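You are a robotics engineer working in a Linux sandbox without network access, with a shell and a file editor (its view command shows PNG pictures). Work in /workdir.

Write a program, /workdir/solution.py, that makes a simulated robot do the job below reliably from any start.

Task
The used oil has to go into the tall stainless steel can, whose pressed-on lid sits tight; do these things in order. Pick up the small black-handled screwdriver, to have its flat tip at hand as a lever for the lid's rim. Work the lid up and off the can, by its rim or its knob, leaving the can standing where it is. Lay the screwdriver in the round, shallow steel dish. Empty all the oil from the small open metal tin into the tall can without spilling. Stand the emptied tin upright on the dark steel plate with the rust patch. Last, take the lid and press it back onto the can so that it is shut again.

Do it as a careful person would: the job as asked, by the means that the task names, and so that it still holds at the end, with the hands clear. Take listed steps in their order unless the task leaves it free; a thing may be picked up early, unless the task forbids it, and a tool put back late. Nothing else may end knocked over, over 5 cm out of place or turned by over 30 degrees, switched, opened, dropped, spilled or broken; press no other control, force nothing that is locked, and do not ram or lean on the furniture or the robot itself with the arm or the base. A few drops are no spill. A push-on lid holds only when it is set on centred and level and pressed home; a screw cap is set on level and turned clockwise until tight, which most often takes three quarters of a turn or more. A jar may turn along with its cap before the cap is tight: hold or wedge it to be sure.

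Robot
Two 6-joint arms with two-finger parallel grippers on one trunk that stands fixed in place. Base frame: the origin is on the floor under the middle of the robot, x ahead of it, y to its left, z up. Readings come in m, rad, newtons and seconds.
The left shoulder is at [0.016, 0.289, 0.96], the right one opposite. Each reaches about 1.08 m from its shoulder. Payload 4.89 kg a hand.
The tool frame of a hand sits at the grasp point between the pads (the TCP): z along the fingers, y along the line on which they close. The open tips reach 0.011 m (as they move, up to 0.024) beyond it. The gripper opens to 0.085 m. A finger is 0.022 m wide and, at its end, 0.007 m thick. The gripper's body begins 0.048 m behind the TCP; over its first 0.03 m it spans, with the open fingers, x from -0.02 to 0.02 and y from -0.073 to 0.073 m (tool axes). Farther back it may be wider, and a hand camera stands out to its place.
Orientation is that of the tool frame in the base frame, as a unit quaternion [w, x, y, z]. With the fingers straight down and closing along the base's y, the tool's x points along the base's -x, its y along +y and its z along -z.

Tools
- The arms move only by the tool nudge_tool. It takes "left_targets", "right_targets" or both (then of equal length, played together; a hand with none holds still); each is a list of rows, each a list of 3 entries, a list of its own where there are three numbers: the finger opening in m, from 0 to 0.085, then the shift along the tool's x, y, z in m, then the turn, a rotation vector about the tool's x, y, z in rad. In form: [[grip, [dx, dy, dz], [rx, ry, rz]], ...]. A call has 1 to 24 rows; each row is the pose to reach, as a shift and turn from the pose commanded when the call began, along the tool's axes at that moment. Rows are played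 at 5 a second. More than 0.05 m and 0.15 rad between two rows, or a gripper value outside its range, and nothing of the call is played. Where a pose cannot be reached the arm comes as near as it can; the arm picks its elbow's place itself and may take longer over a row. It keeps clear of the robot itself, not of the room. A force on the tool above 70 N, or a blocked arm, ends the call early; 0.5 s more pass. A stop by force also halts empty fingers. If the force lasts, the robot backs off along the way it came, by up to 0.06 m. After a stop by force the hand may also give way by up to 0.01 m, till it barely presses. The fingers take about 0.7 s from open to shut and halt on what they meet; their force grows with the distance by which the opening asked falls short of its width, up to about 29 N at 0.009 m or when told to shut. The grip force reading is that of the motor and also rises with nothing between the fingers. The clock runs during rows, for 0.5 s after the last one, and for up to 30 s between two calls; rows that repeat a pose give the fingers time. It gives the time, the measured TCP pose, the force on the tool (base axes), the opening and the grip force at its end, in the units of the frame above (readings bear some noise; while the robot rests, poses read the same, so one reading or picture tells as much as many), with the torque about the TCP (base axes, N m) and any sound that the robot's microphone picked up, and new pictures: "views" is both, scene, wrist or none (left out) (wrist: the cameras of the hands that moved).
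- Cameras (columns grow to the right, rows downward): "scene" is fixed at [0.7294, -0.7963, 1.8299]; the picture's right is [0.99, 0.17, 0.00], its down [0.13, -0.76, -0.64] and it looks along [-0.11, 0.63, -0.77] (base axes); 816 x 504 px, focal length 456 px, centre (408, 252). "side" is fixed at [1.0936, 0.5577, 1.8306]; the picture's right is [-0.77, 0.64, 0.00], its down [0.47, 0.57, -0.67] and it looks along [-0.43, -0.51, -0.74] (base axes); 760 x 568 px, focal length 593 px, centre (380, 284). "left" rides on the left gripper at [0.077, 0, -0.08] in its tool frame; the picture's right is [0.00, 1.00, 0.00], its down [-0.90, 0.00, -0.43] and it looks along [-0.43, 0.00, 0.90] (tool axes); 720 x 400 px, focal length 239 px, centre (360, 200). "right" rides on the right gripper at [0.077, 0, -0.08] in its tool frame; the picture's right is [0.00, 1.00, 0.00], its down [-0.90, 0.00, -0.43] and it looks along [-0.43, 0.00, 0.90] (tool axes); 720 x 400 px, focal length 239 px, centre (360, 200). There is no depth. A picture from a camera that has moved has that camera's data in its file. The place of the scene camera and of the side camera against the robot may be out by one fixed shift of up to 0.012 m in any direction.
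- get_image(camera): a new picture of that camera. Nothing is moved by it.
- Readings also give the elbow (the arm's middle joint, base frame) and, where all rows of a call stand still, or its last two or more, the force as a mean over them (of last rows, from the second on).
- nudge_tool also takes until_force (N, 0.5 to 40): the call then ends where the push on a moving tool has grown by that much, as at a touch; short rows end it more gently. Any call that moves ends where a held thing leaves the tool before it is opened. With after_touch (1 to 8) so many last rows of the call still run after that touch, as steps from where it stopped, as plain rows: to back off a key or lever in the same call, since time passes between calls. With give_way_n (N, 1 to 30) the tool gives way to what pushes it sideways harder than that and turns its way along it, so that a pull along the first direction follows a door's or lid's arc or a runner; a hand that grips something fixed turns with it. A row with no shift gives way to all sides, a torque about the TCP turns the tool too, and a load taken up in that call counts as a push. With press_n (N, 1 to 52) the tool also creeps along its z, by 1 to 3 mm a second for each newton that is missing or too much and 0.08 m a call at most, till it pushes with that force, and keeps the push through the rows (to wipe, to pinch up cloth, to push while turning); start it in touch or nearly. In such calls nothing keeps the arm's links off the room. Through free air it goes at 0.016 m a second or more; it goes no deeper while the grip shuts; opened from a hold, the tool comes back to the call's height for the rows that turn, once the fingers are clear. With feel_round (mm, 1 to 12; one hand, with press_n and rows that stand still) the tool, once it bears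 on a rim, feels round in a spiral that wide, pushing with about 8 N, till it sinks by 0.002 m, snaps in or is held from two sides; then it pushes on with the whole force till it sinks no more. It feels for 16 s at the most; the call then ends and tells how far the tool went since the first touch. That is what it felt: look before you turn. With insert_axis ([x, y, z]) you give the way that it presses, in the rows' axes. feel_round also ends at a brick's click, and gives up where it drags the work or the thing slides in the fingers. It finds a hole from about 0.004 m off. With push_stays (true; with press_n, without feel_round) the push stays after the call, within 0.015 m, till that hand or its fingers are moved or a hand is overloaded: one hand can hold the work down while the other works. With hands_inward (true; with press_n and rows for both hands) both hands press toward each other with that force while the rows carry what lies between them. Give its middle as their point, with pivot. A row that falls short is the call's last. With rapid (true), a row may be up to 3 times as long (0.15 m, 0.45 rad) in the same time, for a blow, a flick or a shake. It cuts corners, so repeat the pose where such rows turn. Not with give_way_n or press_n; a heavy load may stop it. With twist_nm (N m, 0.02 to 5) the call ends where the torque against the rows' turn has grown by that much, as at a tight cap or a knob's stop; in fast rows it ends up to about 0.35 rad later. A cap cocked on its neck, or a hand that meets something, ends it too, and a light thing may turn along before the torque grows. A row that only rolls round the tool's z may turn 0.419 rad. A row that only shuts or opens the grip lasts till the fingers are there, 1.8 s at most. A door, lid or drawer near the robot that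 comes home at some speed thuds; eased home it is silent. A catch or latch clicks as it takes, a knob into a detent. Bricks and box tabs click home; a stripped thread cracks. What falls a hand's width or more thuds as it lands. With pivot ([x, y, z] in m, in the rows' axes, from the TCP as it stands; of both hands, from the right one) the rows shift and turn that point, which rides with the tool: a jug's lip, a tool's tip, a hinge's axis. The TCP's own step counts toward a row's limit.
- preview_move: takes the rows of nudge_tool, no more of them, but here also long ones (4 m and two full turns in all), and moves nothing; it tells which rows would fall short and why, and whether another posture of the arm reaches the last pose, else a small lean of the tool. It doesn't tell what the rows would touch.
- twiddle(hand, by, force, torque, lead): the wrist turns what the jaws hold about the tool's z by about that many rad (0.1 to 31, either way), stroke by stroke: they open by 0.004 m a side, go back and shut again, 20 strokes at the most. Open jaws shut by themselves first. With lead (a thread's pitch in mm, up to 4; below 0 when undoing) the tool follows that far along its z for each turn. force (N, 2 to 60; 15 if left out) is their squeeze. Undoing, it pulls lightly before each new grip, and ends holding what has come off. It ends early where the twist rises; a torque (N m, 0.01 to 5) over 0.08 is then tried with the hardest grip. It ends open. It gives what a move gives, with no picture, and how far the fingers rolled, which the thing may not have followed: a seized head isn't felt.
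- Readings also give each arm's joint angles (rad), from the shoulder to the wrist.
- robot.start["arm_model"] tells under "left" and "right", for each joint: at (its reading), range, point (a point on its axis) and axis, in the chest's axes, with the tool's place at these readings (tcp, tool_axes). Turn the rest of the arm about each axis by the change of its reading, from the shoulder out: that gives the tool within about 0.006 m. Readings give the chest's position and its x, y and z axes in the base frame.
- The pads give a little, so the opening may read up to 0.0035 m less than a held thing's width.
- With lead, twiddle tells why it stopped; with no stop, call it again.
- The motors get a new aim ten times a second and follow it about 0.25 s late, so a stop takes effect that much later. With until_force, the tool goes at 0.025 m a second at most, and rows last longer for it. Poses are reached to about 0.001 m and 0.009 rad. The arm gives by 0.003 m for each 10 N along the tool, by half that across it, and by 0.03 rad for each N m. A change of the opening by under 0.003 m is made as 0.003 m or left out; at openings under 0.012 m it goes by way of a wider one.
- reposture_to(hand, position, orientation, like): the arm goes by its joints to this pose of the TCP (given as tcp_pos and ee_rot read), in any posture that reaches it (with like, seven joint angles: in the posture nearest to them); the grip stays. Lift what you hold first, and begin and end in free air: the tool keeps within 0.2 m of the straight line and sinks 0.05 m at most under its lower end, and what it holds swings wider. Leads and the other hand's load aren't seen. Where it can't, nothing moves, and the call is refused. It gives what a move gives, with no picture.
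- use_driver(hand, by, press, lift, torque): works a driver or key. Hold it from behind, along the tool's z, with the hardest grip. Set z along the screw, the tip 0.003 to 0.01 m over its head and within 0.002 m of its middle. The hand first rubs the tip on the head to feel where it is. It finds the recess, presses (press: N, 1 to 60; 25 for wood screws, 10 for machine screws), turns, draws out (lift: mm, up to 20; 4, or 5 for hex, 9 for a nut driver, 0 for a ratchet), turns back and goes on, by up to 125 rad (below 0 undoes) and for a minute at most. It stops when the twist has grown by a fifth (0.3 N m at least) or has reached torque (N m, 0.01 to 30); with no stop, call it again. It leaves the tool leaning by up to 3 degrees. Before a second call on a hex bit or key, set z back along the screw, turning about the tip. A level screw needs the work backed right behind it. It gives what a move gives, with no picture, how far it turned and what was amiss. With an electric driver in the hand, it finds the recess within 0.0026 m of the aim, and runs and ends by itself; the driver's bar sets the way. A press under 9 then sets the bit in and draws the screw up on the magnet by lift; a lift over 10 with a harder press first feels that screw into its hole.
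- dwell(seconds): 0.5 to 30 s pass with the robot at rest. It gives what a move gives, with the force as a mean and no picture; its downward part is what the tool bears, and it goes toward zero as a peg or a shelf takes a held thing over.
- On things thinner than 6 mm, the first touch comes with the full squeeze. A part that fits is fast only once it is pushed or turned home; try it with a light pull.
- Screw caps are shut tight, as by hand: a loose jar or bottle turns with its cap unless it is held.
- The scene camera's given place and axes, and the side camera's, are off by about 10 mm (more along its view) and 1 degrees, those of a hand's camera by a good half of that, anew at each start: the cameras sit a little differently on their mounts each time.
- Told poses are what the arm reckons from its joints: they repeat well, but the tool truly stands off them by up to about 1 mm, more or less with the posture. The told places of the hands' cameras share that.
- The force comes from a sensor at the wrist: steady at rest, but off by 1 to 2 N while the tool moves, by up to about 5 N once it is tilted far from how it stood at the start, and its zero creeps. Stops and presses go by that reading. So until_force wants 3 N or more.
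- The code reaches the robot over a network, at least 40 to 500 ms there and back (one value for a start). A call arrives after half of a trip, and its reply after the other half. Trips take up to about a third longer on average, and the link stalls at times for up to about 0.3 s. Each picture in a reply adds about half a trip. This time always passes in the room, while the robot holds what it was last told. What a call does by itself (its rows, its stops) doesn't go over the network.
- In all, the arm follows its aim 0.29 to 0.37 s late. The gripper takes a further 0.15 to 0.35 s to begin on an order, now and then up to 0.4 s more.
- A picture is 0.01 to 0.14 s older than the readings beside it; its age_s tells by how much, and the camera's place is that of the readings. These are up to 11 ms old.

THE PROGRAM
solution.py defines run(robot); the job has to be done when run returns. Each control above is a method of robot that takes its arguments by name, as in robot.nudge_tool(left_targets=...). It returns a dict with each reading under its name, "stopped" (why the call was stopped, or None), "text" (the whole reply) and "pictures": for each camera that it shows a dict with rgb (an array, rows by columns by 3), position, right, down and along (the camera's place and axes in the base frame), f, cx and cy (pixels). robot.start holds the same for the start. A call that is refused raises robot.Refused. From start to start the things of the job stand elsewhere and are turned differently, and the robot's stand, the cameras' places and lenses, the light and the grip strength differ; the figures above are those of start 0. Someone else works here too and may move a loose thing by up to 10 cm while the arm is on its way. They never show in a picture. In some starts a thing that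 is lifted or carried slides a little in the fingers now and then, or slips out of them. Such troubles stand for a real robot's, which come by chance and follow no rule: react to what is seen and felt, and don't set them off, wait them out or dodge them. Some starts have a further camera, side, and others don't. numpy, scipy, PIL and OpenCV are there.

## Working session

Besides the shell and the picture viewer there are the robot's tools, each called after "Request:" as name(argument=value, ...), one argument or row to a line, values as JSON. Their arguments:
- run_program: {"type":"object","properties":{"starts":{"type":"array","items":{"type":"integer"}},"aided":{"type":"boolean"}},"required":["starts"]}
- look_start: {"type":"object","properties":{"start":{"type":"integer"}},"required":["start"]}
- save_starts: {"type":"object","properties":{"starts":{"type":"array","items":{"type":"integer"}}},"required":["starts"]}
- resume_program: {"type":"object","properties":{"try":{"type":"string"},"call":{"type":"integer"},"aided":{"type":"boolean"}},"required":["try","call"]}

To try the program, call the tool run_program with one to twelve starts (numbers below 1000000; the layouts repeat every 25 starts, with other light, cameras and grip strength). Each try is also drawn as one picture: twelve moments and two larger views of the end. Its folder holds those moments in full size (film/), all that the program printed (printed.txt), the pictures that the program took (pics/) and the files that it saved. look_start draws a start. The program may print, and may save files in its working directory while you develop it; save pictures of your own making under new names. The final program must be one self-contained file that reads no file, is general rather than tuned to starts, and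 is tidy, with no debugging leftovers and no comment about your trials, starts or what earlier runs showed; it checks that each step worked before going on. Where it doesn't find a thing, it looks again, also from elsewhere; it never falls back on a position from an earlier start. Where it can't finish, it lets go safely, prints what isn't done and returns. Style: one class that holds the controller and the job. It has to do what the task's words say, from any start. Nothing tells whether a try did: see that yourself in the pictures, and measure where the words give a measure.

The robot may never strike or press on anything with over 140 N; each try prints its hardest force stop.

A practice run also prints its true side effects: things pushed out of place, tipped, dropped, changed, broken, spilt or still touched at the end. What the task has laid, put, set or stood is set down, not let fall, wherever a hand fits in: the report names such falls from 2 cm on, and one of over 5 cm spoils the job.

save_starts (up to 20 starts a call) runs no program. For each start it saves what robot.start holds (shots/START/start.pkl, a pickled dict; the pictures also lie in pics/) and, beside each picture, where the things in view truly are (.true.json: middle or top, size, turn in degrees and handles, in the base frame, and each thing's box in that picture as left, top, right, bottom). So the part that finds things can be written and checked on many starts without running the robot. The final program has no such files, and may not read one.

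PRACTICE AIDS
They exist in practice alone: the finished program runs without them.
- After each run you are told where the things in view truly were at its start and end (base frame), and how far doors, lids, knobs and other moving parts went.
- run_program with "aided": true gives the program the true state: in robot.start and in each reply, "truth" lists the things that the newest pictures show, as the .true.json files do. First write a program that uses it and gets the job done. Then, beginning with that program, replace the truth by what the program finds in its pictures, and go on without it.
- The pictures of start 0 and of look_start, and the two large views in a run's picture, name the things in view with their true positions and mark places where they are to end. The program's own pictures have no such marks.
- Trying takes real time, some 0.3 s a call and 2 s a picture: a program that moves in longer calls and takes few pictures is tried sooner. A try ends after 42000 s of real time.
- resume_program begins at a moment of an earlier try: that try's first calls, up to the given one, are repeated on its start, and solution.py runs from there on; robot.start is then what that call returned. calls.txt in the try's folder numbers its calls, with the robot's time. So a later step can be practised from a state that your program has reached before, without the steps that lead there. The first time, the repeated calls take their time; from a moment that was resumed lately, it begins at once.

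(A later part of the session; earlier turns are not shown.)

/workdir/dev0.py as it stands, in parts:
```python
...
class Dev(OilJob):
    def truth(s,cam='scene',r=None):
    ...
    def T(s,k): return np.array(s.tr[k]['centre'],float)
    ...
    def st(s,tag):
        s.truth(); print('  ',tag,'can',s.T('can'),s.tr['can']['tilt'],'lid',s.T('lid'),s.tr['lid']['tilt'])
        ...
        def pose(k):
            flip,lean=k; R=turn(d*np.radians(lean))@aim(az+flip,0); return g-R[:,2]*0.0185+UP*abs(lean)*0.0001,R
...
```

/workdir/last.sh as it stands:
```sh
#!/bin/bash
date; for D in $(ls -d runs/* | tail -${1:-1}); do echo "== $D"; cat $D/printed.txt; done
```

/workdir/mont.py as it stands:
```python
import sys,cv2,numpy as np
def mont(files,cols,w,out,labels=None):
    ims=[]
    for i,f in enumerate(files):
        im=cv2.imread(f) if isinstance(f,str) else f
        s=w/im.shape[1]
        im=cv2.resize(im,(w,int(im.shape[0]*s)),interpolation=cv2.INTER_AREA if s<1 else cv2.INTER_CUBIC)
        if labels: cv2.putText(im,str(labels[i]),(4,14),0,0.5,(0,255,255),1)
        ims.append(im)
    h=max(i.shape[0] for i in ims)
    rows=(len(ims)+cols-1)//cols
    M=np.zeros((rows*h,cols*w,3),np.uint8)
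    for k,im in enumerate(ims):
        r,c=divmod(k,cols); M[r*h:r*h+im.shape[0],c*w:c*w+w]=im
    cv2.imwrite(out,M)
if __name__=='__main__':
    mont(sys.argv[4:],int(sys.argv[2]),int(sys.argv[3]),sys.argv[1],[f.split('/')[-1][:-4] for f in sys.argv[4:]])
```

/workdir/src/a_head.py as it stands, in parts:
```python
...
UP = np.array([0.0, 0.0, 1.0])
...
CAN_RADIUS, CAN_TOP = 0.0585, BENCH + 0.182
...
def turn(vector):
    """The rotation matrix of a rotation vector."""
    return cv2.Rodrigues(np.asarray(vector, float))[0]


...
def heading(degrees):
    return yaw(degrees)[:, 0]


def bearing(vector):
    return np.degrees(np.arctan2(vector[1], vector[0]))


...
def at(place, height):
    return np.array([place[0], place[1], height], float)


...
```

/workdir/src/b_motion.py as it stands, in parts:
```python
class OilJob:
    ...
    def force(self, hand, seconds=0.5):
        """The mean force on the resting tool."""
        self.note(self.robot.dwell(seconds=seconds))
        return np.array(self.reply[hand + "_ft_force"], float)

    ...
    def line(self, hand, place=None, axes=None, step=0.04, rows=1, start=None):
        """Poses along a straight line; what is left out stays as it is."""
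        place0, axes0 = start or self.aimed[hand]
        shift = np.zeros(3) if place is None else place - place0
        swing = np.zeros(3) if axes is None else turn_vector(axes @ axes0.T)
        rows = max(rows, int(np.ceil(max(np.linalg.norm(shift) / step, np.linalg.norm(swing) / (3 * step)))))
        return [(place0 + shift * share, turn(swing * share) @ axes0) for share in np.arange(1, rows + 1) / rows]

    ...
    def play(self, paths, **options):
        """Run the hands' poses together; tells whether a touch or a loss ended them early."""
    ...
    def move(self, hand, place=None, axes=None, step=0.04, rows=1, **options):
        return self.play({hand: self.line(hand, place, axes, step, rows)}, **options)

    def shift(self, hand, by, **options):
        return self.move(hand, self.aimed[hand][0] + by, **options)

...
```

```bash
cd /workdir && ./last.sh 4 | cut -c1-160
```

```text
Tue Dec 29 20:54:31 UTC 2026
== runs/019_start11
pick (0, 0) r t 8.6 p [ 0.6966 -0.1794  0.9045] e [-0.4  0.7 -0.5] F [-0.4  0.6  0.4] g 0.0128 
top 1.070562713547318
pinch [  9.2 -13.7  -3.4]
    t 32.3 ['heard: pop']
POP 3 False
    t 34.4 ['heard: snap']
eased [ 0.6 -0.5 -2.3]
pinch [ 13.  -20.5  -2.8]
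    t 46.6 ['heard: pop']
POP 3 False
    t 48.8 ['heard: snap']
eased [ 2.5 -2.7 -2.4]
pinch [ 14.4 -25.   -2.3]
    t 61.0 ['heard: pop']
POP 3 False
eased [ 1.  -3.1 -0.5]
   raised can [ 0.741 -0.017  0.972] 1 lid [ 0.742 -0.018  1.069] 0
   away can [ 0.741 -0.017  0.971] 0 lid [ 0.741 -0.017  1.065] 0
moved [0.005 0.    0.   ]
knob l t 84.3 p [ 0.7335 -0.013   1.0938] e [-0.4 -0.6  0.3] F [-2.1 -1.   1. ] g 0.0225 
load [-0.2 -0.3 -1.3]
spot [0.776 0.31  0.   ] -8.733005173715313
lid down l t 97.0 p [0.7678 0.3108 0.9305] e [0. 0. 0.] F [-0.9 -0.4  0.2] g 0.0225 stopped in row 5 (left hand): the force on the tool changed 
dish r t 104.8 p [ 0.7349 -0.3462  0.9184] e [0. 0. 0.] F [0.2 0.6 1.6] g 0.0128 stopped in row 6 (right hand): the force on the tool changed
plan (-1, 15, 15, 15) 0.8884317316797444
tin l t 126.1 p [0.6962 0.1541 0.9047] e [0.2 0.1 0.7] F [-1.5 -1.4  1.7] g 0.0655 
load [ 0.6 -0.4 -0.7]
tin down l t 182.0 p [0.7493 0.5074 0.9147] e [0. 0. 0.] F [-0.3 -0.2  0.6] g 0.0655 stopped in row 5 (left hand): the force on the tool changed 
knob2 l t 198.6 p [0.767  0.3113 0.9313] e [-0.6  0.  -0.2] F [-1.3 -1.3  1.5] g 0.0225 
lid-can [-0.001  0.001  0.128] 0
on l t 209.2 p [ 0.7319 -0.0127  1.095 ] e [0. 0. 0.] F [-0.6 -1.3  0.9] g 0.0225 stopped in row 10 (left hand): the force on the tool changed
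0 [ 1.1 -0.3  6. ] 1.0948
1 [ 1.3 -0.5  9.6] 1.0946
    t 213.2 ['heard: snap']
2 [ 2.9 -1.6 13.6] 1.0937
== runs/019_start4
pick (180, 0) r t 8.2 p [ 0.6715 -0.0592  0.9048] e [-0.4 -0.2 -0.2] F [-0.5 -0.8 -0.2] g 0.0129 
top 1.070457534150718
pinch [  7.9 -15.3  -1.9]
    t 27.0 ['heard: pop']
POP -1 False
eased [ 1.7 -2.7 -0.2]
   raised can [0.707 0.234 0.971] 0 lid [0.708 0.233 1.07 ] 1
   away can [0.708 0.234 0.971] 0 lid [0.708 0.234 1.065] 0
moved [ 0.002 -0.001  0.   ]
knob l t 47.8 p [0.6995 0.2362 1.0941] e [-0.3 -0.1  0.6] F [ 4.5  0.7 -0.7] g 0.0228 
load [-0.1  0.2 -2.3]
spot [ 0.657 -0.13   0.   ] -42.65173731584242
lid down l t 60.2 p [ 0.6509 -0.1244  0.9306] e [0. 0. 0.] F [ 3.3  1.2 -0.2] g 0.0228 stopped in row 5 (left hand): the force on the tool changed 
dish r t 67.8 p [ 0.707  -0.3444  0.9188] e [0. 0. 0.] F [ 0.9 -0.1  1. ] g 0.0129 stopped in row 6 (right hand): the force on the tool changed
plan (-1, 15, 15, 15) 0.8884854487999897
tin l t 89.8 p [0.6173 0.0394 0.9044] e [0.3 0.4 0.4] F [ 3.7  1.3 -0.7] g 0.0653 
load [-0.4 -0.4 -2.4]
tin down l t 141.8 p [0.6517 0.4224 0.9145] e [0. 0. 0.] F [ 4.9  0.2 -1.8] g 0.0653 stopped in row 5 (left hand): the force on the tool changed 
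knob2 l t 158.4 p [ 0.6506 -0.1244  0.9307] e [-0.2 -0.1 -0.8] F [2.8 1.1 0.3] g 0.0228 
lid-can [0.001 0.    0.128] 0
on l t 169.0 p [0.6999 0.2357 1.0943] e [0. 0. 0.] F [ 3.7  0.8 -2.5] g 0.0228 stopped in row 10 (left hand): the force on the tool changed
0 [0.4 0.4 4.7] 1.094
1 [ 0.8  0.4 10.1] 1.0939
    t 172.7 ['heard: snap']
2 [-1.3  1.9 13.6] 1.0929
== runs/019_start5
pick (0, 14) r t 10.0 p [ 0.5721 -0.2814  0.906 ] e [-0.7  0.   0.1] F [-2.1 -0.5  3.4] g 0.0127 
top 1.0711894260306494
pinch [  8.9 -16.6  -2.4]
    t 32.6 ['heard: pop']
POP -1 False
    t 34.8 ['heard: snap']
eased [ 0.4 -1.4 -1.7]
pinch [ 12.5 -19.9  -0.9]
    t 47.2 ['heard: pop']
POP 3 False
eased [ 1.8 -0.6  0. ]
   raised can [ 0.65  -0.093  0.972] 1 lid [ 0.651 -0.094  1.071] 1
   away can [ 0.651 -0.093  0.971] 0 lid [ 0.651 -0.094  1.065] 0
moved [ 0.002 -0.001  0.   ]
knob l t 70.6 p [ 0.6443 -0.0873  1.0937] e [-0.3  0.1  0.2] F [-1.6  1.8 -1.3] g 0.0228 
load [ 0.2  0.5 -1.1]
spot [0.788 0.29  0.   ] -10.123538508843996
lid down l t 83.8 p [0.7789 0.2923 0.9366] e [0. 0. 0.] F [ 0.8 -0.3 -0.5] g 0.0228 stopped in row 5 (left hand): the force on the tool changed 
dish r t 92.2 p [ 0.6777 -0.2815  0.9207] e [0. 0. 0.] F [0.3 0.3 1.3] g 0.0127 stopped in row 6 (right hand): the force on the tool changed
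plan (-1, 15, 15, 15) 0.8884522444448132
tin l t 113.4 p [0.6736 0.1325 0.9054] e [-0.4 -0.5  1.4] F [-1.   1.4 -1.7] g 0.0657 
load [ 0.1  0.2 -0.5]
tin down l t 171.2 p [0.6235 0.4129 0.9154] e [0. 0. 0.] F [0.3 0.7 0.2] g 0.0657 stopped in row 5 (left hand): the force on the tool changed 
knob2 l t 188.7 p [0.7793 0.2914 0.9362] e [-0.3 -0.1  4.7] F [-1.2  0.  10. ] g 0.0224 
lid-can [ 0.004 -0.004  0.128] 6
on l t 198.9 p [ 0.6445 -0.0885  1.1168] e [0. 0. 0.] F [-0.6  2.1 -2.8] g 0.0224 stopped in row 5 (left hand): the force on the tool changed 
0 [ 0.7 -1.3  0.9] 1.1152
1 [ 0.7 -1.9  5.7] 1.1143
2 [ 1.3 -2.3  7.8] 1.1125
3 [ 2.  -3.3 13.5] 1.1124
4 [ 2.9 -4.2 18.7] 1.1122
5 [ 3.8 -5.2 22.1] 1.1121
6 [ 4.3 -6.2 26.7] 1.1118
7 [ 4.5 -7.6 33.1] 1.1117
== runs/019_start7
pick (0, 0) r t 8.3 p [ 0.6725 -0.1415  0.9048] e [ 0.  -0.8 -0.2] F [ 0.1 -0.3  0.6] g 0.0 
top 1.0564258071062742
pinch [ 0.2  0.  -0.5]
POP 19 True
eased [ 0.9 -1.3 -0.3]
pinch [ 13.6 -18.9  -0.5]
POP 19 True
eased [ 3.2 -4.6  0.9]
pinch [ 14.5 -24.   -0.2]
    t 72.2 ['heard: pop']
POP 19 False
eased [ 2.1 -3.7  1.5]
   raised can [ 0.761 -0.037  0.977] 6 lid [ 0.757 -0.027  1.075] 7
   away can [ 0.758 -0.032  0.971] 0 lid [ 0.759 -0.032  1.065] 0
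moved [ 0.015 -0.013  0.   ]
knob l t 93.9 p [ 0.7504 -0.0275  1.0952] e [-0.5 -0.1  1.7] F [1.  2.6 4.6] g 0.0227 
load [-0.5  0.2 -1.8]
spot [ 0.702 -0.21   0.   ] -44.46277660466492
lid down l t 104.9 p [ 0.6955 -0.2041  0.9359] e [0. 0. 0.] F [0.9 1.2 1.4] g 0.0227 stopped in row 4 (left hand): the force on the tool changed 
dish r t 112.1 p [ 0.6953 -0.3925  0.9171] e [0. 0. 0.] F [-0.1 -0.3  0.8] g 0.0 stopped in row 6 (right hand): the force on the tool changed
plan (-1, 15, 15, 15) 0.8884189018582814
tin l t 134.2 p [0.758  0.1876 0.9045] e [0.  0.6 0.5] F [1.  2.2 0.8] g 0.0648 
load [-0.4  0.2 -1.5]
tin down l t 186.2 p [0.7116 0.3835 0.9199] e [0. 0. 0.] F [1.8 2.3 0. ] g 0.0643 stopped in row 4 (left hand): the force on the tool changed 
knob2 l t 202.8 p [ 0.695  -0.2036  0.9351] e [-0.9  0.5  3.6] F [1.1 1.5 6.7] g 0.0224 
lid-can [ 0.004 -0.003  0.128] 3
on l t 211.0 p [ 0.7502 -0.0276  1.1135] e [0. 0. 0.] F [1.2 1.8 1.2] g 0.0224 stopped in row 7 (left hand): the force on the tool changed 
0 [ 1.3 -0.1  5.3] 1.1135
1 [ 2.6 -0.8  9.8] 1.1133
2 [ 2.  -1.3  9.8] 1.1104
3 [-0.2  0.7  0.4] 1.1021
4 [0.1 0.3 3.8] 1.1008
5 [-0.7  1.1  2.8] 1.0973
6 [-1.5  1.7  7. ] 1.0966
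7 [-2.3  2.8 10.9] 1.0964
```

```bash
cd /workdir && python -c "
from mont import mont
import cv2,glob
fs=sorted(glob.glob('runs/019_start11/pics/*_left.png'))[1:]
fs=[fs[i] for i in (0,1,3,4,5,6,7,10,11)]
mont(fs,3,600,'v/a.png',[f[-12:] for f in fs])
"
```

```text
(no output)
```

View /workdir/v/a.png

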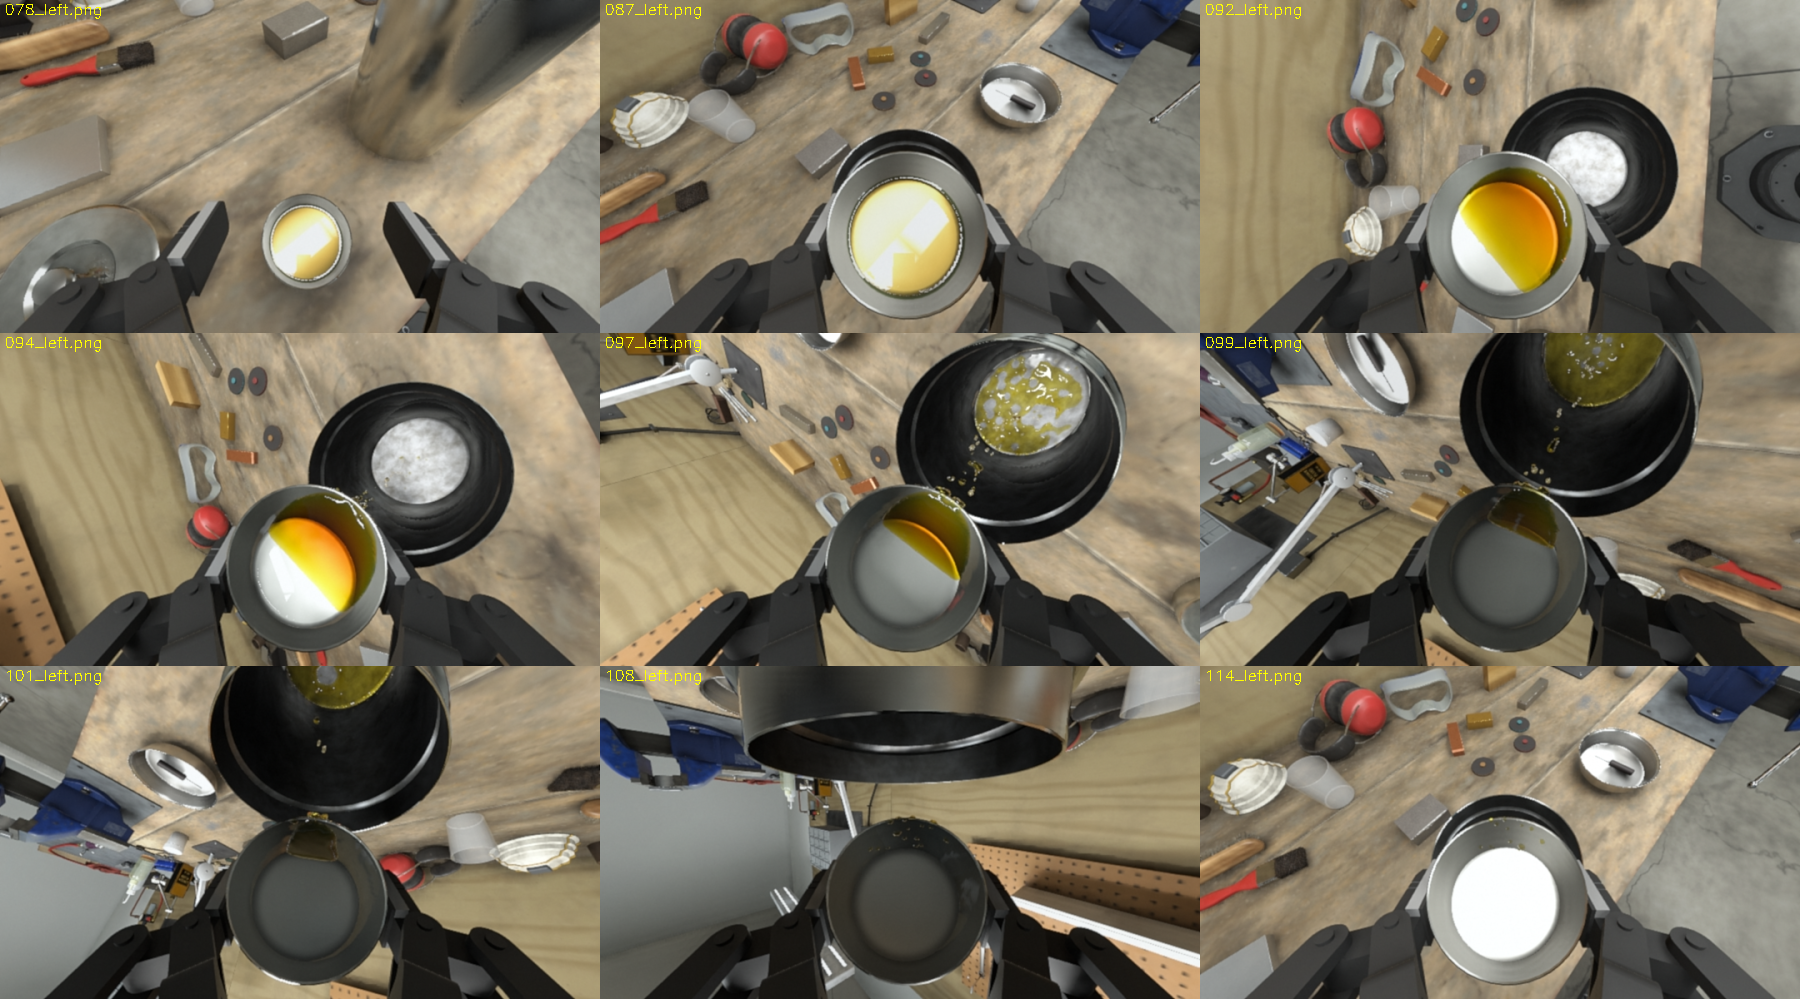

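```bash
cd /workdir && tail -12 runs/019_start11/calls.txt; cat > e11.py <<'EOF'
def run(robot):
    s=Dev(robot); s.opening['left']=0.0
    s.truth(); p0,R=s.pose('left'); az=bearing(R[:,2]); u=heading(az); v=heading(az+90)
    off=s.T('lid')-s.T('can'); print(off); rel=p0-s.T('lid')
    for d in (u*0.002,-u*0.002,v*0.002,u*0.003,-u*0.003,v*0.003,u*0.0045,-u*0.0045,v*0.0045):
        s.truth(); can=s.T('can'); p=at(can+rel+d,p0[2])
        s.move('left',p,R,rows=2); s.truth(); o=s.T('lid')-can; f0=s.force('left')
        s.move('left',at(p,1.099),step=0.003,until_force=4); z=s.pose('left')[0][2]
        if z>1.105:
            s.shift('left',-UP*0.004,rows=3)
        print((d@u).round(4),(d@v).round(4),'true',(o@u).round(4),(o@v).round(4),'z',round(z,4),'->',s.pose('left')[0][2],(s.force('left')-f0).round(1)); s.st('')
        s.move('left',p,step=0.006)
EOF
cat src/a_head.py src/b_motion.py dev0.py e11.py > solution.py
```

```text
98 198.6 s nudge_tool
99 200.7 s nudge_tool
100 204.7 s nudge_tool
101 204.9 s get_image
102 206.2 s dwell
103 209.2 s nudge_tool
104 210.5 s nudge_tool
105 211.9 s nudge_tool
106 213.2 s nudge_tool
107 214.3 s nudge_tool
108 216.0 s nudge_tool
109 219.6 s nudge_tool
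```

Request:
resume_program(
  try="runs/019_start11",
  call=100,
  aided=true,
)

```text
start 11: the program ran to its end; ended at 299 s after 82 calls; force stops 0; side effects: none; picture: runs/020_start11/film.png
truly, at the start (base frame, m): small screwdriver middle [0.701, -0.187, 0.886], turned -60.0 degrees; stainless rag can middle [0.736, -0.017, 0.971], turned 35.0 degrees; steel parts dish middle [0.744, -0.345, 0.901], turned 11.0 degrees; open oil tin middle [0.696, 0.154, 0.901], turned 155.0 degrees; rusty steel plate middle [0.749, 0.507, 0.885], turned -95.0 degrees; rag can lid middle [0.736, -0.017, 1.064], turned 35.0 degrees
truly, at the end (base frame, m): small screwdriver middle [0.743, -0.345, 0.9], turned 6.0 degrees; stainless rag can middle [0.741, -0.017, 0.971], turned 38.0 degrees; steel parts dish middle [0.744, -0.345, 0.901], turned 11.0 degrees; open oil tin middle [0.75, 0.508, 0.911], turned -175.0 degrees; rusty steel plate middle [0.749, 0.507, 0.885], turned -95.0 degrees; rag can lid middle [0.743, -0.013, 1.099], turned 41.0 degrees; rough steel block middle [0.93, -0.01, 0.895], turned -90.0 degrees; coarse buffing disc middle [0.945, -0.175, 0.885], turned -90.0 degrees; medium buffing disc middle [0.922, -0.285, 0.885], turned -90.0 degrees; tarnished copper bar middle [1.045, -0.188, 0.888], turned -33.0 degrees; plastic rinsing cup middle [1.105, 0.07, 0.918], turned -90.0 degrees
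[-0.001  0.001  0.128]
0.002 0.0 true 0.0022 0.0002 z 1.1131 -> 1.1098 [ 0.2  0.5 -0.1]
    can [ 0.741 -0.017  0.971] 0 lid [ 0.743 -0.018  1.081] 2
-0.002 -0.0 true -0.0031 -0.0008 z 1.1143 -> 1.1124 [-0.2 -1.2  4.2]
    can [ 0.741 -0.017  0.971] 0 lid [ 0.739 -0.016  1.083] 1
0.0 0.002 true 0.0003 0.0014 z 1.1134 -> 1.1127 [1.6 0.8 5.3]
    can [ 0.741 -0.017  0.971] 0 lid [ 0.742 -0.015  1.083] 1
0.003 0.0 true 0.0022 0.0002 z 1.113 -> 1.1094 [-0.4 -0.8  0.4]
    can [ 0.741 -0.017  0.971] 0 lid [ 0.742 -0.018  1.08 ] 3
-0.003 -0.0 true -0.0036 0.0 z 1.1155 -> 1.1136 [-0.2 -0.2  3.7]
    can [ 0.741 -0.017  0.971] 0 lid [ 0.739 -0.015  1.084] 0
0.0 0.003 true 0.0006 0.0028 z 1.1131 -> 1.1127 [0.2 0.5 6.2]
    can [ 0.741 -0.017  0.971] 0 lid [ 0.742 -0.015  1.083] 1
0.0045 0.0 true 0.0036 -0.0 z 1.1129 -> 1.1128 [ 1.2 -1.2  6.5]
    can [ 0.741 -0.017  0.971] 0 lid [ 0.744 -0.019  1.083] 1
-0.0045 -0.0 true -0.0058 -0.0002 z 1.1135 -> 1.1127 [-1.7 -0.3  5.1]
    can [ 0.741 -0.017  0.971] 0 lid [ 0.737 -0.014  1.084] 1
0.0 0.0045 true 0.0003 0.005 z 1.1137 -> 1.1132 [ 1.  -0.1  5.7]
    can [ 0.741 -0.017  0.971] 0 lid [ 0.744 -0.012  1.084] 0
```

```bash
cd /workdir && cat > e11.py <<'EOF'
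def run(robot):
    s=Dev(robot); s.opening['left']=0.0
    s.truth(); p0,R=s.pose('left'); az=bearing(R[:,2]); u=heading(az); v=heading(az+90)
    rel=p0-(s.T('lid')-UP*0.022)   # tcp from the middle of the lid's lower edge
    def hold(edge,a):
        T=turn(-v*np.radians(a)); return edge+T@(rel+u*0.0595),T@R
    for du,dv in ((0,0),(0,3),(3,0),(-3,0),(2.5,-3),(-2.5,-3),(0,5)):
        s.truth(); can0=s.T('can'); can=can0+(u*du+v*dv)/1000; wall=can-u*0.0585
        s.move('left',*hold(at(wall-u*0.006,CAN_TOP+0.008),12),rows=2); f0=s.force('left')
        s.move('left',*hold(at(wall-u*0.006,CAN_TOP-0.007),12),step=0.003,until_force=3.5); st1=bool(s.reply['stopped'])
        z=(s.pose('left')[0]-hold(np.zeros(3),12)[0])[2]
        z=min(z,CAN_TOP-0.004)
        s.play({'left':s.line('left',*hold(at(wall+u*0.004,z),12),rows=5)}); f1=np.array(s.reply['left_ft_force'])-f0; s.truth(); t1=s.tr['can']['tilt']
        s.play({'left':[hold(at(wall+u*0.004,z+(CAN_TOP-0.006-z)*k/8),12-12*k/8) for k in range(1,9)]}); f2=np.array(s.reply['left_ft_force'])-f0
        s.move('left',*hold(at(wall+u*0.002,1.047),0),step=0.003,until_force=4); s.truth()
        print(du,dv,'stop',st1,round(z,4),f1.round(1),t1,f2.round(1),'lid',s.T('lid')-s.T('can'),s.tr['lid']['tilt'],s.tr['can']['tilt'],'can moved',s.T('can')-can0)
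        s.move('left',at(s.aimed['left'][0],p0[2]),step=0.006)
EOF
cat src/a_head.py src/b_motion.py dev0.py e11.py > solution.py
```

```text
(no output)
```

Request:
resume_program(
  try="runs/019_start11",
  call=100,
  aided=true,
)

```text
start 11: the program ran to its end; ended at 301 s after 71 calls; force stops 0; side effects: none; picture: runs/021_start11/film.png
truly, at the start (base frame, m): small screwdriver middle [0.701, -0.187, 0.886], turned -60.0 degrees; stainless rag can middle [0.736, -0.017, 0.971], turned 35.0 degrees; steel parts dish middle [0.744, -0.345, 0.901], turned 11.0 degrees; open oil tin middle [0.696, 0.154, 0.901], turned 155.0 degrees; rusty steel plate middle [0.749, 0.507, 0.885], turned -95.0 degrees; rag can lid middle [0.736, -0.017, 1.064], turned 35.0 degrees
truly, at the end (base frame, m): small screwdriver middle [0.743, -0.345, 0.9], turned 6.0 degrees; stainless rag can middle [0.754, -0.023, 0.971], turned 41.0 degrees; steel parts dish middle [0.744, -0.345, 0.901], turned 11.0 degrees; open oil tin middle [0.75, 0.508, 0.911], turned -175.0 degrees; rusty steel plate middle [0.749, 0.507, 0.885], turned -95.0 degrees; rag can lid middle [0.754, -0.021, 1.1], turned 41.0 degrees; rough steel block middle [0.93, -0.01, 0.895], turned -90.0 degrees; coarse buffing disc middle [0.945, -0.175, 0.885], turned -90.0 degrees; medium buffing disc middle [0.922, -0.285, 0.885], turned -90.0 degrees; tarnished copper bar middle [1.045, -0.188, 0.888], turned -33.0 degrees; plastic rinsing cup middle [1.105, 0.07, 0.918], turned -90.0 degrees
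0 0 stop False 1.0551 [-1.9  2.  -0.1] 0 [-0.2  1.2  0.2] lid [0.    0.    0.098] 1 0 can moved [ 0.002 -0.002  0.   ]
0 3 stop False 1.055 [-2.5  0.9  0.4] 0 [-0.6 -0.3  0.6] lid [0.001 0.001 0.098] 2 0 can moved [0.003 0.    0.   ]
3 0 stop False 1.0556 [-1.2  0.2  0.6] 0 [-1.   0.6  1.7] lid [ 0.001 -0.001  0.098] 4 0 can moved [ 0.003 -0.002  0.   ]
-3 0 stop False 1.0556 [-0.5  0.9 -0.5] 0 [-0.5  0.3  0.2] lid [0.001 0.001 0.098] 4 0 can moved [-0.001  0.     0.   ]
2.5 -3 stop False 1.0557 [-0.4  0.2 -0.2] 1 [-0.6  2.2  1.2] lid [ 0.002 -0.002  0.098] 5 0 can moved [ 0.001 -0.003  0.   ]
-2.5 -3 stop False 1.0561 [0.4 0.4 0.2] 0 [-2.6  0.5 11. ] lid [-0.001 -0.002  0.112] 2 0 can moved [0. 0. 0.]
0 5 stop False 1.0558 [-1.1  0.4 -0.1] 0 [ 0.8  0.6 -0.2] lid [0.    0.002 0.099] 1 0 can moved [0.005 0.    0.   ]
```

```bash
cd /workdir && ls && cat src/a_head.py src/b_motion.py
```

```text
dev0.py
e1.py
e10.py
e11.py
e12.py
e2.py
e3.py
e4.py
e5.py
e6.py
e7.py
e8.py
e9.py
fake.py
kin.py
last.sh
lay.py
lib.py
mont.py
ortho.py
pics
runs
shots
solution.py
src
start0
tab.py
v
"""Empty the tin of used oil into the tall can and shut the can again."""
import itertools

import cv2
import numpy as np
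from scipy.optimize import least_squares

HANDS = ("left", "right")
UP = np.array([0.0, 0.0, 1.0])

# Heights over the floor and sizes of the things, in metres.
BENCH = 0.88
TRAVEL = BENCH + 0.29
CAN_RADIUS, CAN_TOP = 0.0585, BENCH + 0.182
LID_RADIUS, LID_SEAT = 0.063, BENCH + 0.162
LID_HEIGHT, KNOB_HEIGHT = 0.027, 0.044
TIN_RADIUS, TIN_HEIGHT = 0.033, 0.042
DISH_RADIUS, DISH_HEIGHT = 0.074, 0.042
PLATE_LENGTH, PLATE_WIDTH, PLATE_HEIGHT = 0.14, 0.09, 0.01
DRIVER_LENGTH, HANDLE_LENGTH, HANDLE_WIDTH = 0.081, 0.048, 0.013

# The hand as balls in the tool frame: x, y, z, radius.
HAND_BALLS = np.array([
    [0, 0.052, -0.055, 0.022], [0, -0.052, -0.055, 0.022], [0, 0, -0.085, 0.04], [0, 0, -0.13, 0.042],
    [0, 0, -0.18, 0.046], [0, 0, -0.242, 0.062], [0.08, 0, -0.087, 0.023], [-0.042, 0, -0.11, 0.025]])


def turn(vector):
    """The rotation matrix of a rotation vector."""
    return cv2.Rodrigues(np.asarray(vector, float))[0]


def turn_vector(rotation):
    """The rotation vector of a rotation matrix."""
    return cv2.Rodrigues(np.ascontiguousarray(rotation))[0].ravel()


def yaw(degrees):
    return turn(UP * np.radians(degrees))


def heading(degrees):
    return yaw(degrees)[:, 0]


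def bearing(vector):
    return np.degrees(np.arctan2(vector[1], vector[0]))


def aim(azimuth, lean, roll=0.0):
    """Fingers leaning from straight down toward an azimuth; with no roll the camera hangs below them."""
    return yaw(azimuth) @ turn([0, np.radians(180 - lean), 0]) @ yaw(roll)


def at(place, height):
    return np.array([place[0], place[1], height], float)


def apart(a, b):
    return float(np.hypot(a[0] - b[0], a[1] - b[1]))


class OilJob:
    """The controller of both arms and the job that they do."""

    def __init__(self, robot):
        self.robot = robot
        self.reply = robot.start
        self.lid_fast = True
        self.arms = {hand: self.read_arm(robot.start, hand) for hand in HANDS}
        self.aimed = {hand: self.pose(hand) for hand in HANDS}
        self.opening = {hand: 0.085 for hand in HANDS}
        self.home = {hand: self.joints(hand) for hand in HANDS}
        self.mount = {hand: np.zeros(7) for hand in HANDS}
        self.held = dict.fromkeys(HANDS)
        self.places = {}
        self.driver_tip = None

    # ------------------------------------------------------------------ readings

    def pose(self, hand, reply=None):
        reply = reply or self.reply
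        w, *axis = reply[hand + "_ee_rot"]
        length = max(np.linalg.norm(axis), 1e-12)
        return np.array(reply[hand + "_tcp_pos"], float), turn(np.array(axis) * 2 * np.arctan2(length, w) / length)

    def joints(self, hand):
        return np.array(self.reply[hand + "_joint angles"], float)[self.arms[hand]["moving"]]

    def gap(self, hand):
        return self.reply[hand + "_finger_gap"]

    def force(self, hand, seconds=0.5):
        """The mean force on the resting tool."""
        self.note(self.robot.dwell(seconds=seconds))
        return np.array(self.reply[hand + "_ft_force"], float)

    def note(self, reply):
        self.reply = reply
        heard = " ".join(line for line in reply["text"].splitlines() if line.startswith("heard"))
        if "pop" in heard or "snap" in heard:
            self.lid_fast = heard.rfind("snap") > heard.rfind("pop")

    # ------------------------------------------------------------------ kinematics and clearance

    @staticmethod
    def read_arm(start, hand):
        model = start["arm_model"][hand]
        moving = [i for i, (low, high) in enumerate(model["range"]) if high > low]
        chest, origin = np.array(start["chest axes"], float).T, np.array(start["chest position"], float)
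        axes = np.array(model["axis"], float)[moving] @ chest.T
        left, _, right = np.linalg.svd(chest @ np.array(model["tool_axes"], float).T)
        return {"moving": moving, "at": np.array(model["at"], float)[moving],
                "range": np.array(model["range"], float)[moving],
                "points": np.array(model["point"], float)[moving] @ chest.T + origin,
                "axes": axes / np.linalg.norm(axes, axis=1, keepdims=True),
                "tcp": chest @ np.array(model["tcp"], float) + origin, "tool": left @ right}

    def forward(self, hand, angles):
        """The tool's place and axes, and each joint's point and axis, at these joint angles."""
        arm = self.arms[hand]
        rotation, shift, points, axes = np.eye(3), np.zeros(3), [], []
        for point, axis, angle in zip(arm["points"], arm["axes"], angles - arm["at"]):
            points.append(rotation @ point + shift)
            axes.append(rotation @ axis)
            rotation = rotation @ turn(axis * angle)
            shift = points[-1] - rotation @ point
        return rotation @ arm["tcp"] + shift, rotation @ arm["tool"], np.array(points), np.array(axes)

    def inverse(self, hand, place, axes, near=None):
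        """Joint angles for a pose, or None. With near, the wrist keeps its winding."""
        angles = (self.home[hand] if near is None else near).copy()
        if near is None:
            rest = self.forward(hand, angles)[1]
            swing = np.cross(rest[:, 2], axes[:, 2])
            rest = turn(swing * np.arccos(np.clip(rest[:, 2] @ axes[:, 2], -1, 1))
                        / max(np.linalg.norm(swing), 1e-9)) @ rest
            angles[5] -= np.radians(bearing(rest.T @ axes[:, 0]))
        for _ in range(40):
            now, tool, points, hinges = self.forward(hand, angles)
            error = np.r_[place - now, 0.3 * turn_vector(axes @ tool.T)]
            if np.linalg.norm(error) < 2e-4:
                if near is None:
                    angles[5] = (angles[5] + np.pi) % (2 * np.pi) - np.pi
                return angles if self.joint_room(hand, angles) > 0 else None
            jacobian = np.vstack([np.cross(hinges, now - points).T, 0.3 * hinges.T])
            step = jacobian.T @ np.linalg.solve(jacobian @ jacobian.T + 1e-4 * np.eye(6), error)
            angles += step * min(1.0, 0.4 / np.abs(step).max())
        return None

    def joint_room(self, hand, angles):
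        """How far, in rad, the arm is from its joints' stops, a stretched elbow and a straight wrist."""
        low, high = self.arms[hand]["range"].T
        return min((angles - low).min() - 0.04, (high - angles).min() - 0.04, angles[2] - 0.25,
                   np.sin(angles[4]) - 0.3)

    def obstacles(self, but=()):
        """What stands on the bench, as rows of x, y, radius, top."""
        shapes = {"can": (CAN_RADIUS, CAN_TOP) if "lid" in self.places else (LID_RADIUS, LID_SEAT + KNOB_HEIGHT),
                  "tin": (TIN_RADIUS, BENCH + TIN_HEIGHT), "dish": (DISH_RADIUS, BENCH + DISH_HEIGHT),
                  "lid": (LID_RADIUS, BENCH + KNOB_HEIGHT)}
        rows = [[*self.places[name][:2], *shape] for name, shape in shapes.items()
                if name in self.places and name not in but]
        return np.array(rows + [[0.0, 0.0, 9.0, BENCH]])

    def clearance(self, hand, angles, opening, but=()):
        """The least distance of hand and forearm from the bench and what stands on it."""
        place, axes, points, _ = self.forward(hand, angles)
        fingers = [[0, side * (opening / 2 + out), z, radius] for side in (-1, 1)
                   for out, z, radius in ((0.002, 0.005, 0.011), (0.008, -0.022, 0.015))]
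        balls = np.vstack([fingers, HAND_BALLS])
        centres = np.vstack([balls[:, :3] @ axes.T + place, points[3], points[4]])
        radii = np.r_[balls[:, 3], 0.068, 0.068]
        things = self.obstacles(but)
        aside = np.linalg.norm(centres[:, None, :2] - things[:, :2], axis=2) - things[:, 2]
        above = centres[:, None, 2] - things[:, 3]
        gaps = np.hypot(np.maximum(aside, 0), np.maximum(above, 0)) - radii[:, None]
        gaps[:len(fingers), -1] = 1.0
        return gaps.min()

    def merit(self, hand, poses, opening, but=()):
        """How well the arm passes through these poses in turn; not above zero where it cannot."""
        angles, worst = None, 1.0
        for place, axes in poses:
            angles = self.inverse(hand, place, axes, angles)
            if angles is None:
                return -1.0
            worst = min(worst, self.joint_room(hand, angles) / 0.15,
                        self.clearance(hand, angles, opening, but) / 0.025)
        return worst

    def outward(self, hand, place):
        """The azimuth from an arm's foot to a place."""
        return bearing(at(place, 0) - at(self.arms[hand]["points"][0], 0))

    @staticmethod
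    def best(choices, merit, what):
        """The first choice with full merit, else the one with most."""
        found, most = None, 0.0
        for choice in choices:
            value = merit(choice)
            if value >= 1.0:
                return choice
            if value > most:
                found, most = choice, value
        if found is None:
            raise RuntimeError("there is no safe way to " + what)
        return found

    # ------------------------------------------------------------------ motion

    def line(self, hand, place=None, axes=None, step=0.04, rows=1, start=None):
        """Poses along a straight line; what is left out stays as it is."""
        place0, axes0 = start or self.aimed[hand]
        shift = np.zeros(3) if place is None else place - place0
        swing = np.zeros(3) if axes is None else turn_vector(axes @ axes0.T)
        rows = max(rows, int(np.ceil(max(np.linalg.norm(shift) / step, np.linalg.norm(swing) / (3 * step)))))
        return [(place0 + shift * share, turn(swing * share) @ axes0) for share in np.arange(1, rows + 1) / rows]

    def gentle(self, hand, place, axes=None, step=0.025):
        """Poses along a straight line that begins and ends slowly."""
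        fine = self.line(hand, place, axes, step / 30)
        shares = np.linspace(0, 1, len(fine) // 20 + 4)[1:]
        return [fine[int(round((len(fine) - 1) * share ** 2 * (3 - 2 * share)))] for share in shares]

    def route(self, hand, place, axes):
        """Poses up to the travel height, across and down to a pose, winding the wrist the way that is open."""
        place0, axes0 = self.aimed[hand]
        first, last = at(place0, max(place0[2], TRAVEL)), at(place, max(place[2], TRAVEL))
        begin, end = self.inverse(hand, place0, axes0, self.joints(hand)), self.inverse(hand, place, axes)
        if end is None:
            raise RuntimeError(f"the {hand} hand cannot reach {place.round(2)}")
        begin = self.joints(hand) if begin is None else begin
        path = self.line(hand, first) if first[2] > place0[2] + 1e-3 else []
        pose = (first, axes0)
        for share in np.arange(1, 121) / 120:
            further = (first + (last - first) * share, self.forward(hand, begin + (end - begin) * share)[1])
            if share == 1:
                further = (last, axes)
            if (share == 1 or np.linalg.norm(further[0] - pose[0]) > 0.037
                    or np.linalg.norm(turn_vector(further[1] @ pose[1].T)) > 0.1):
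                path += self.line(hand, *further, step=0.048, start=pose)
                pose = further
        return path + (self.line(hand, place, start=pose) if last[2] > place[2] + 1e-3 else [])

    def play(self, paths, **options):
        """Run the hands' poses together; tells whether a touch or a loss ended them early."""
        count = max(map(len, paths.values()))
        paths = {hand: path + path[-1:] * (count - len(path)) for hand, path in paths.items()}
        for first in range(0, count, 24):
            targets = {}
            for hand, path in paths.items():
                place0, axes0 = self.aimed[hand]
                targets[hand + "_targets"] = [
                    [self.opening[hand], (axes0.T @ (place - place0)).tolist(), turn_vector(axes0.T @ axes).tolist()]
                    for place, axes in path[first:first + 24]]
            self.note(self.robot.nudge_tool(**targets, **options))
            stopped = self.reply["stopped"]
            for hand, path in paths.items():
                self.aimed[hand] = self.pose(hand) if stopped or "press_n" in options else path[first:first + 24][-1]
            if stopped:
                return True
        return False

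    def move(self, hand, place=None, axes=None, step=0.04, rows=1, **options):
        return self.play({hand: self.line(hand, place, axes, step, rows)}, **options)

    def shift(self, hand, by, **options):
        return self.move(hand, self.aimed[hand][0] + by, **options)

    def go(self, hand, place, axes):
        return self.play({hand: self.route(hand, place, axes)})

    def grip(self, hand, opening):
        self.opening[hand] = opening
        self.move(hand, rows=2)
        return self.gap(hand)

    def park(self, hand):
        self.go(hand, *self.forward(hand, self.home[hand])[:2])
```

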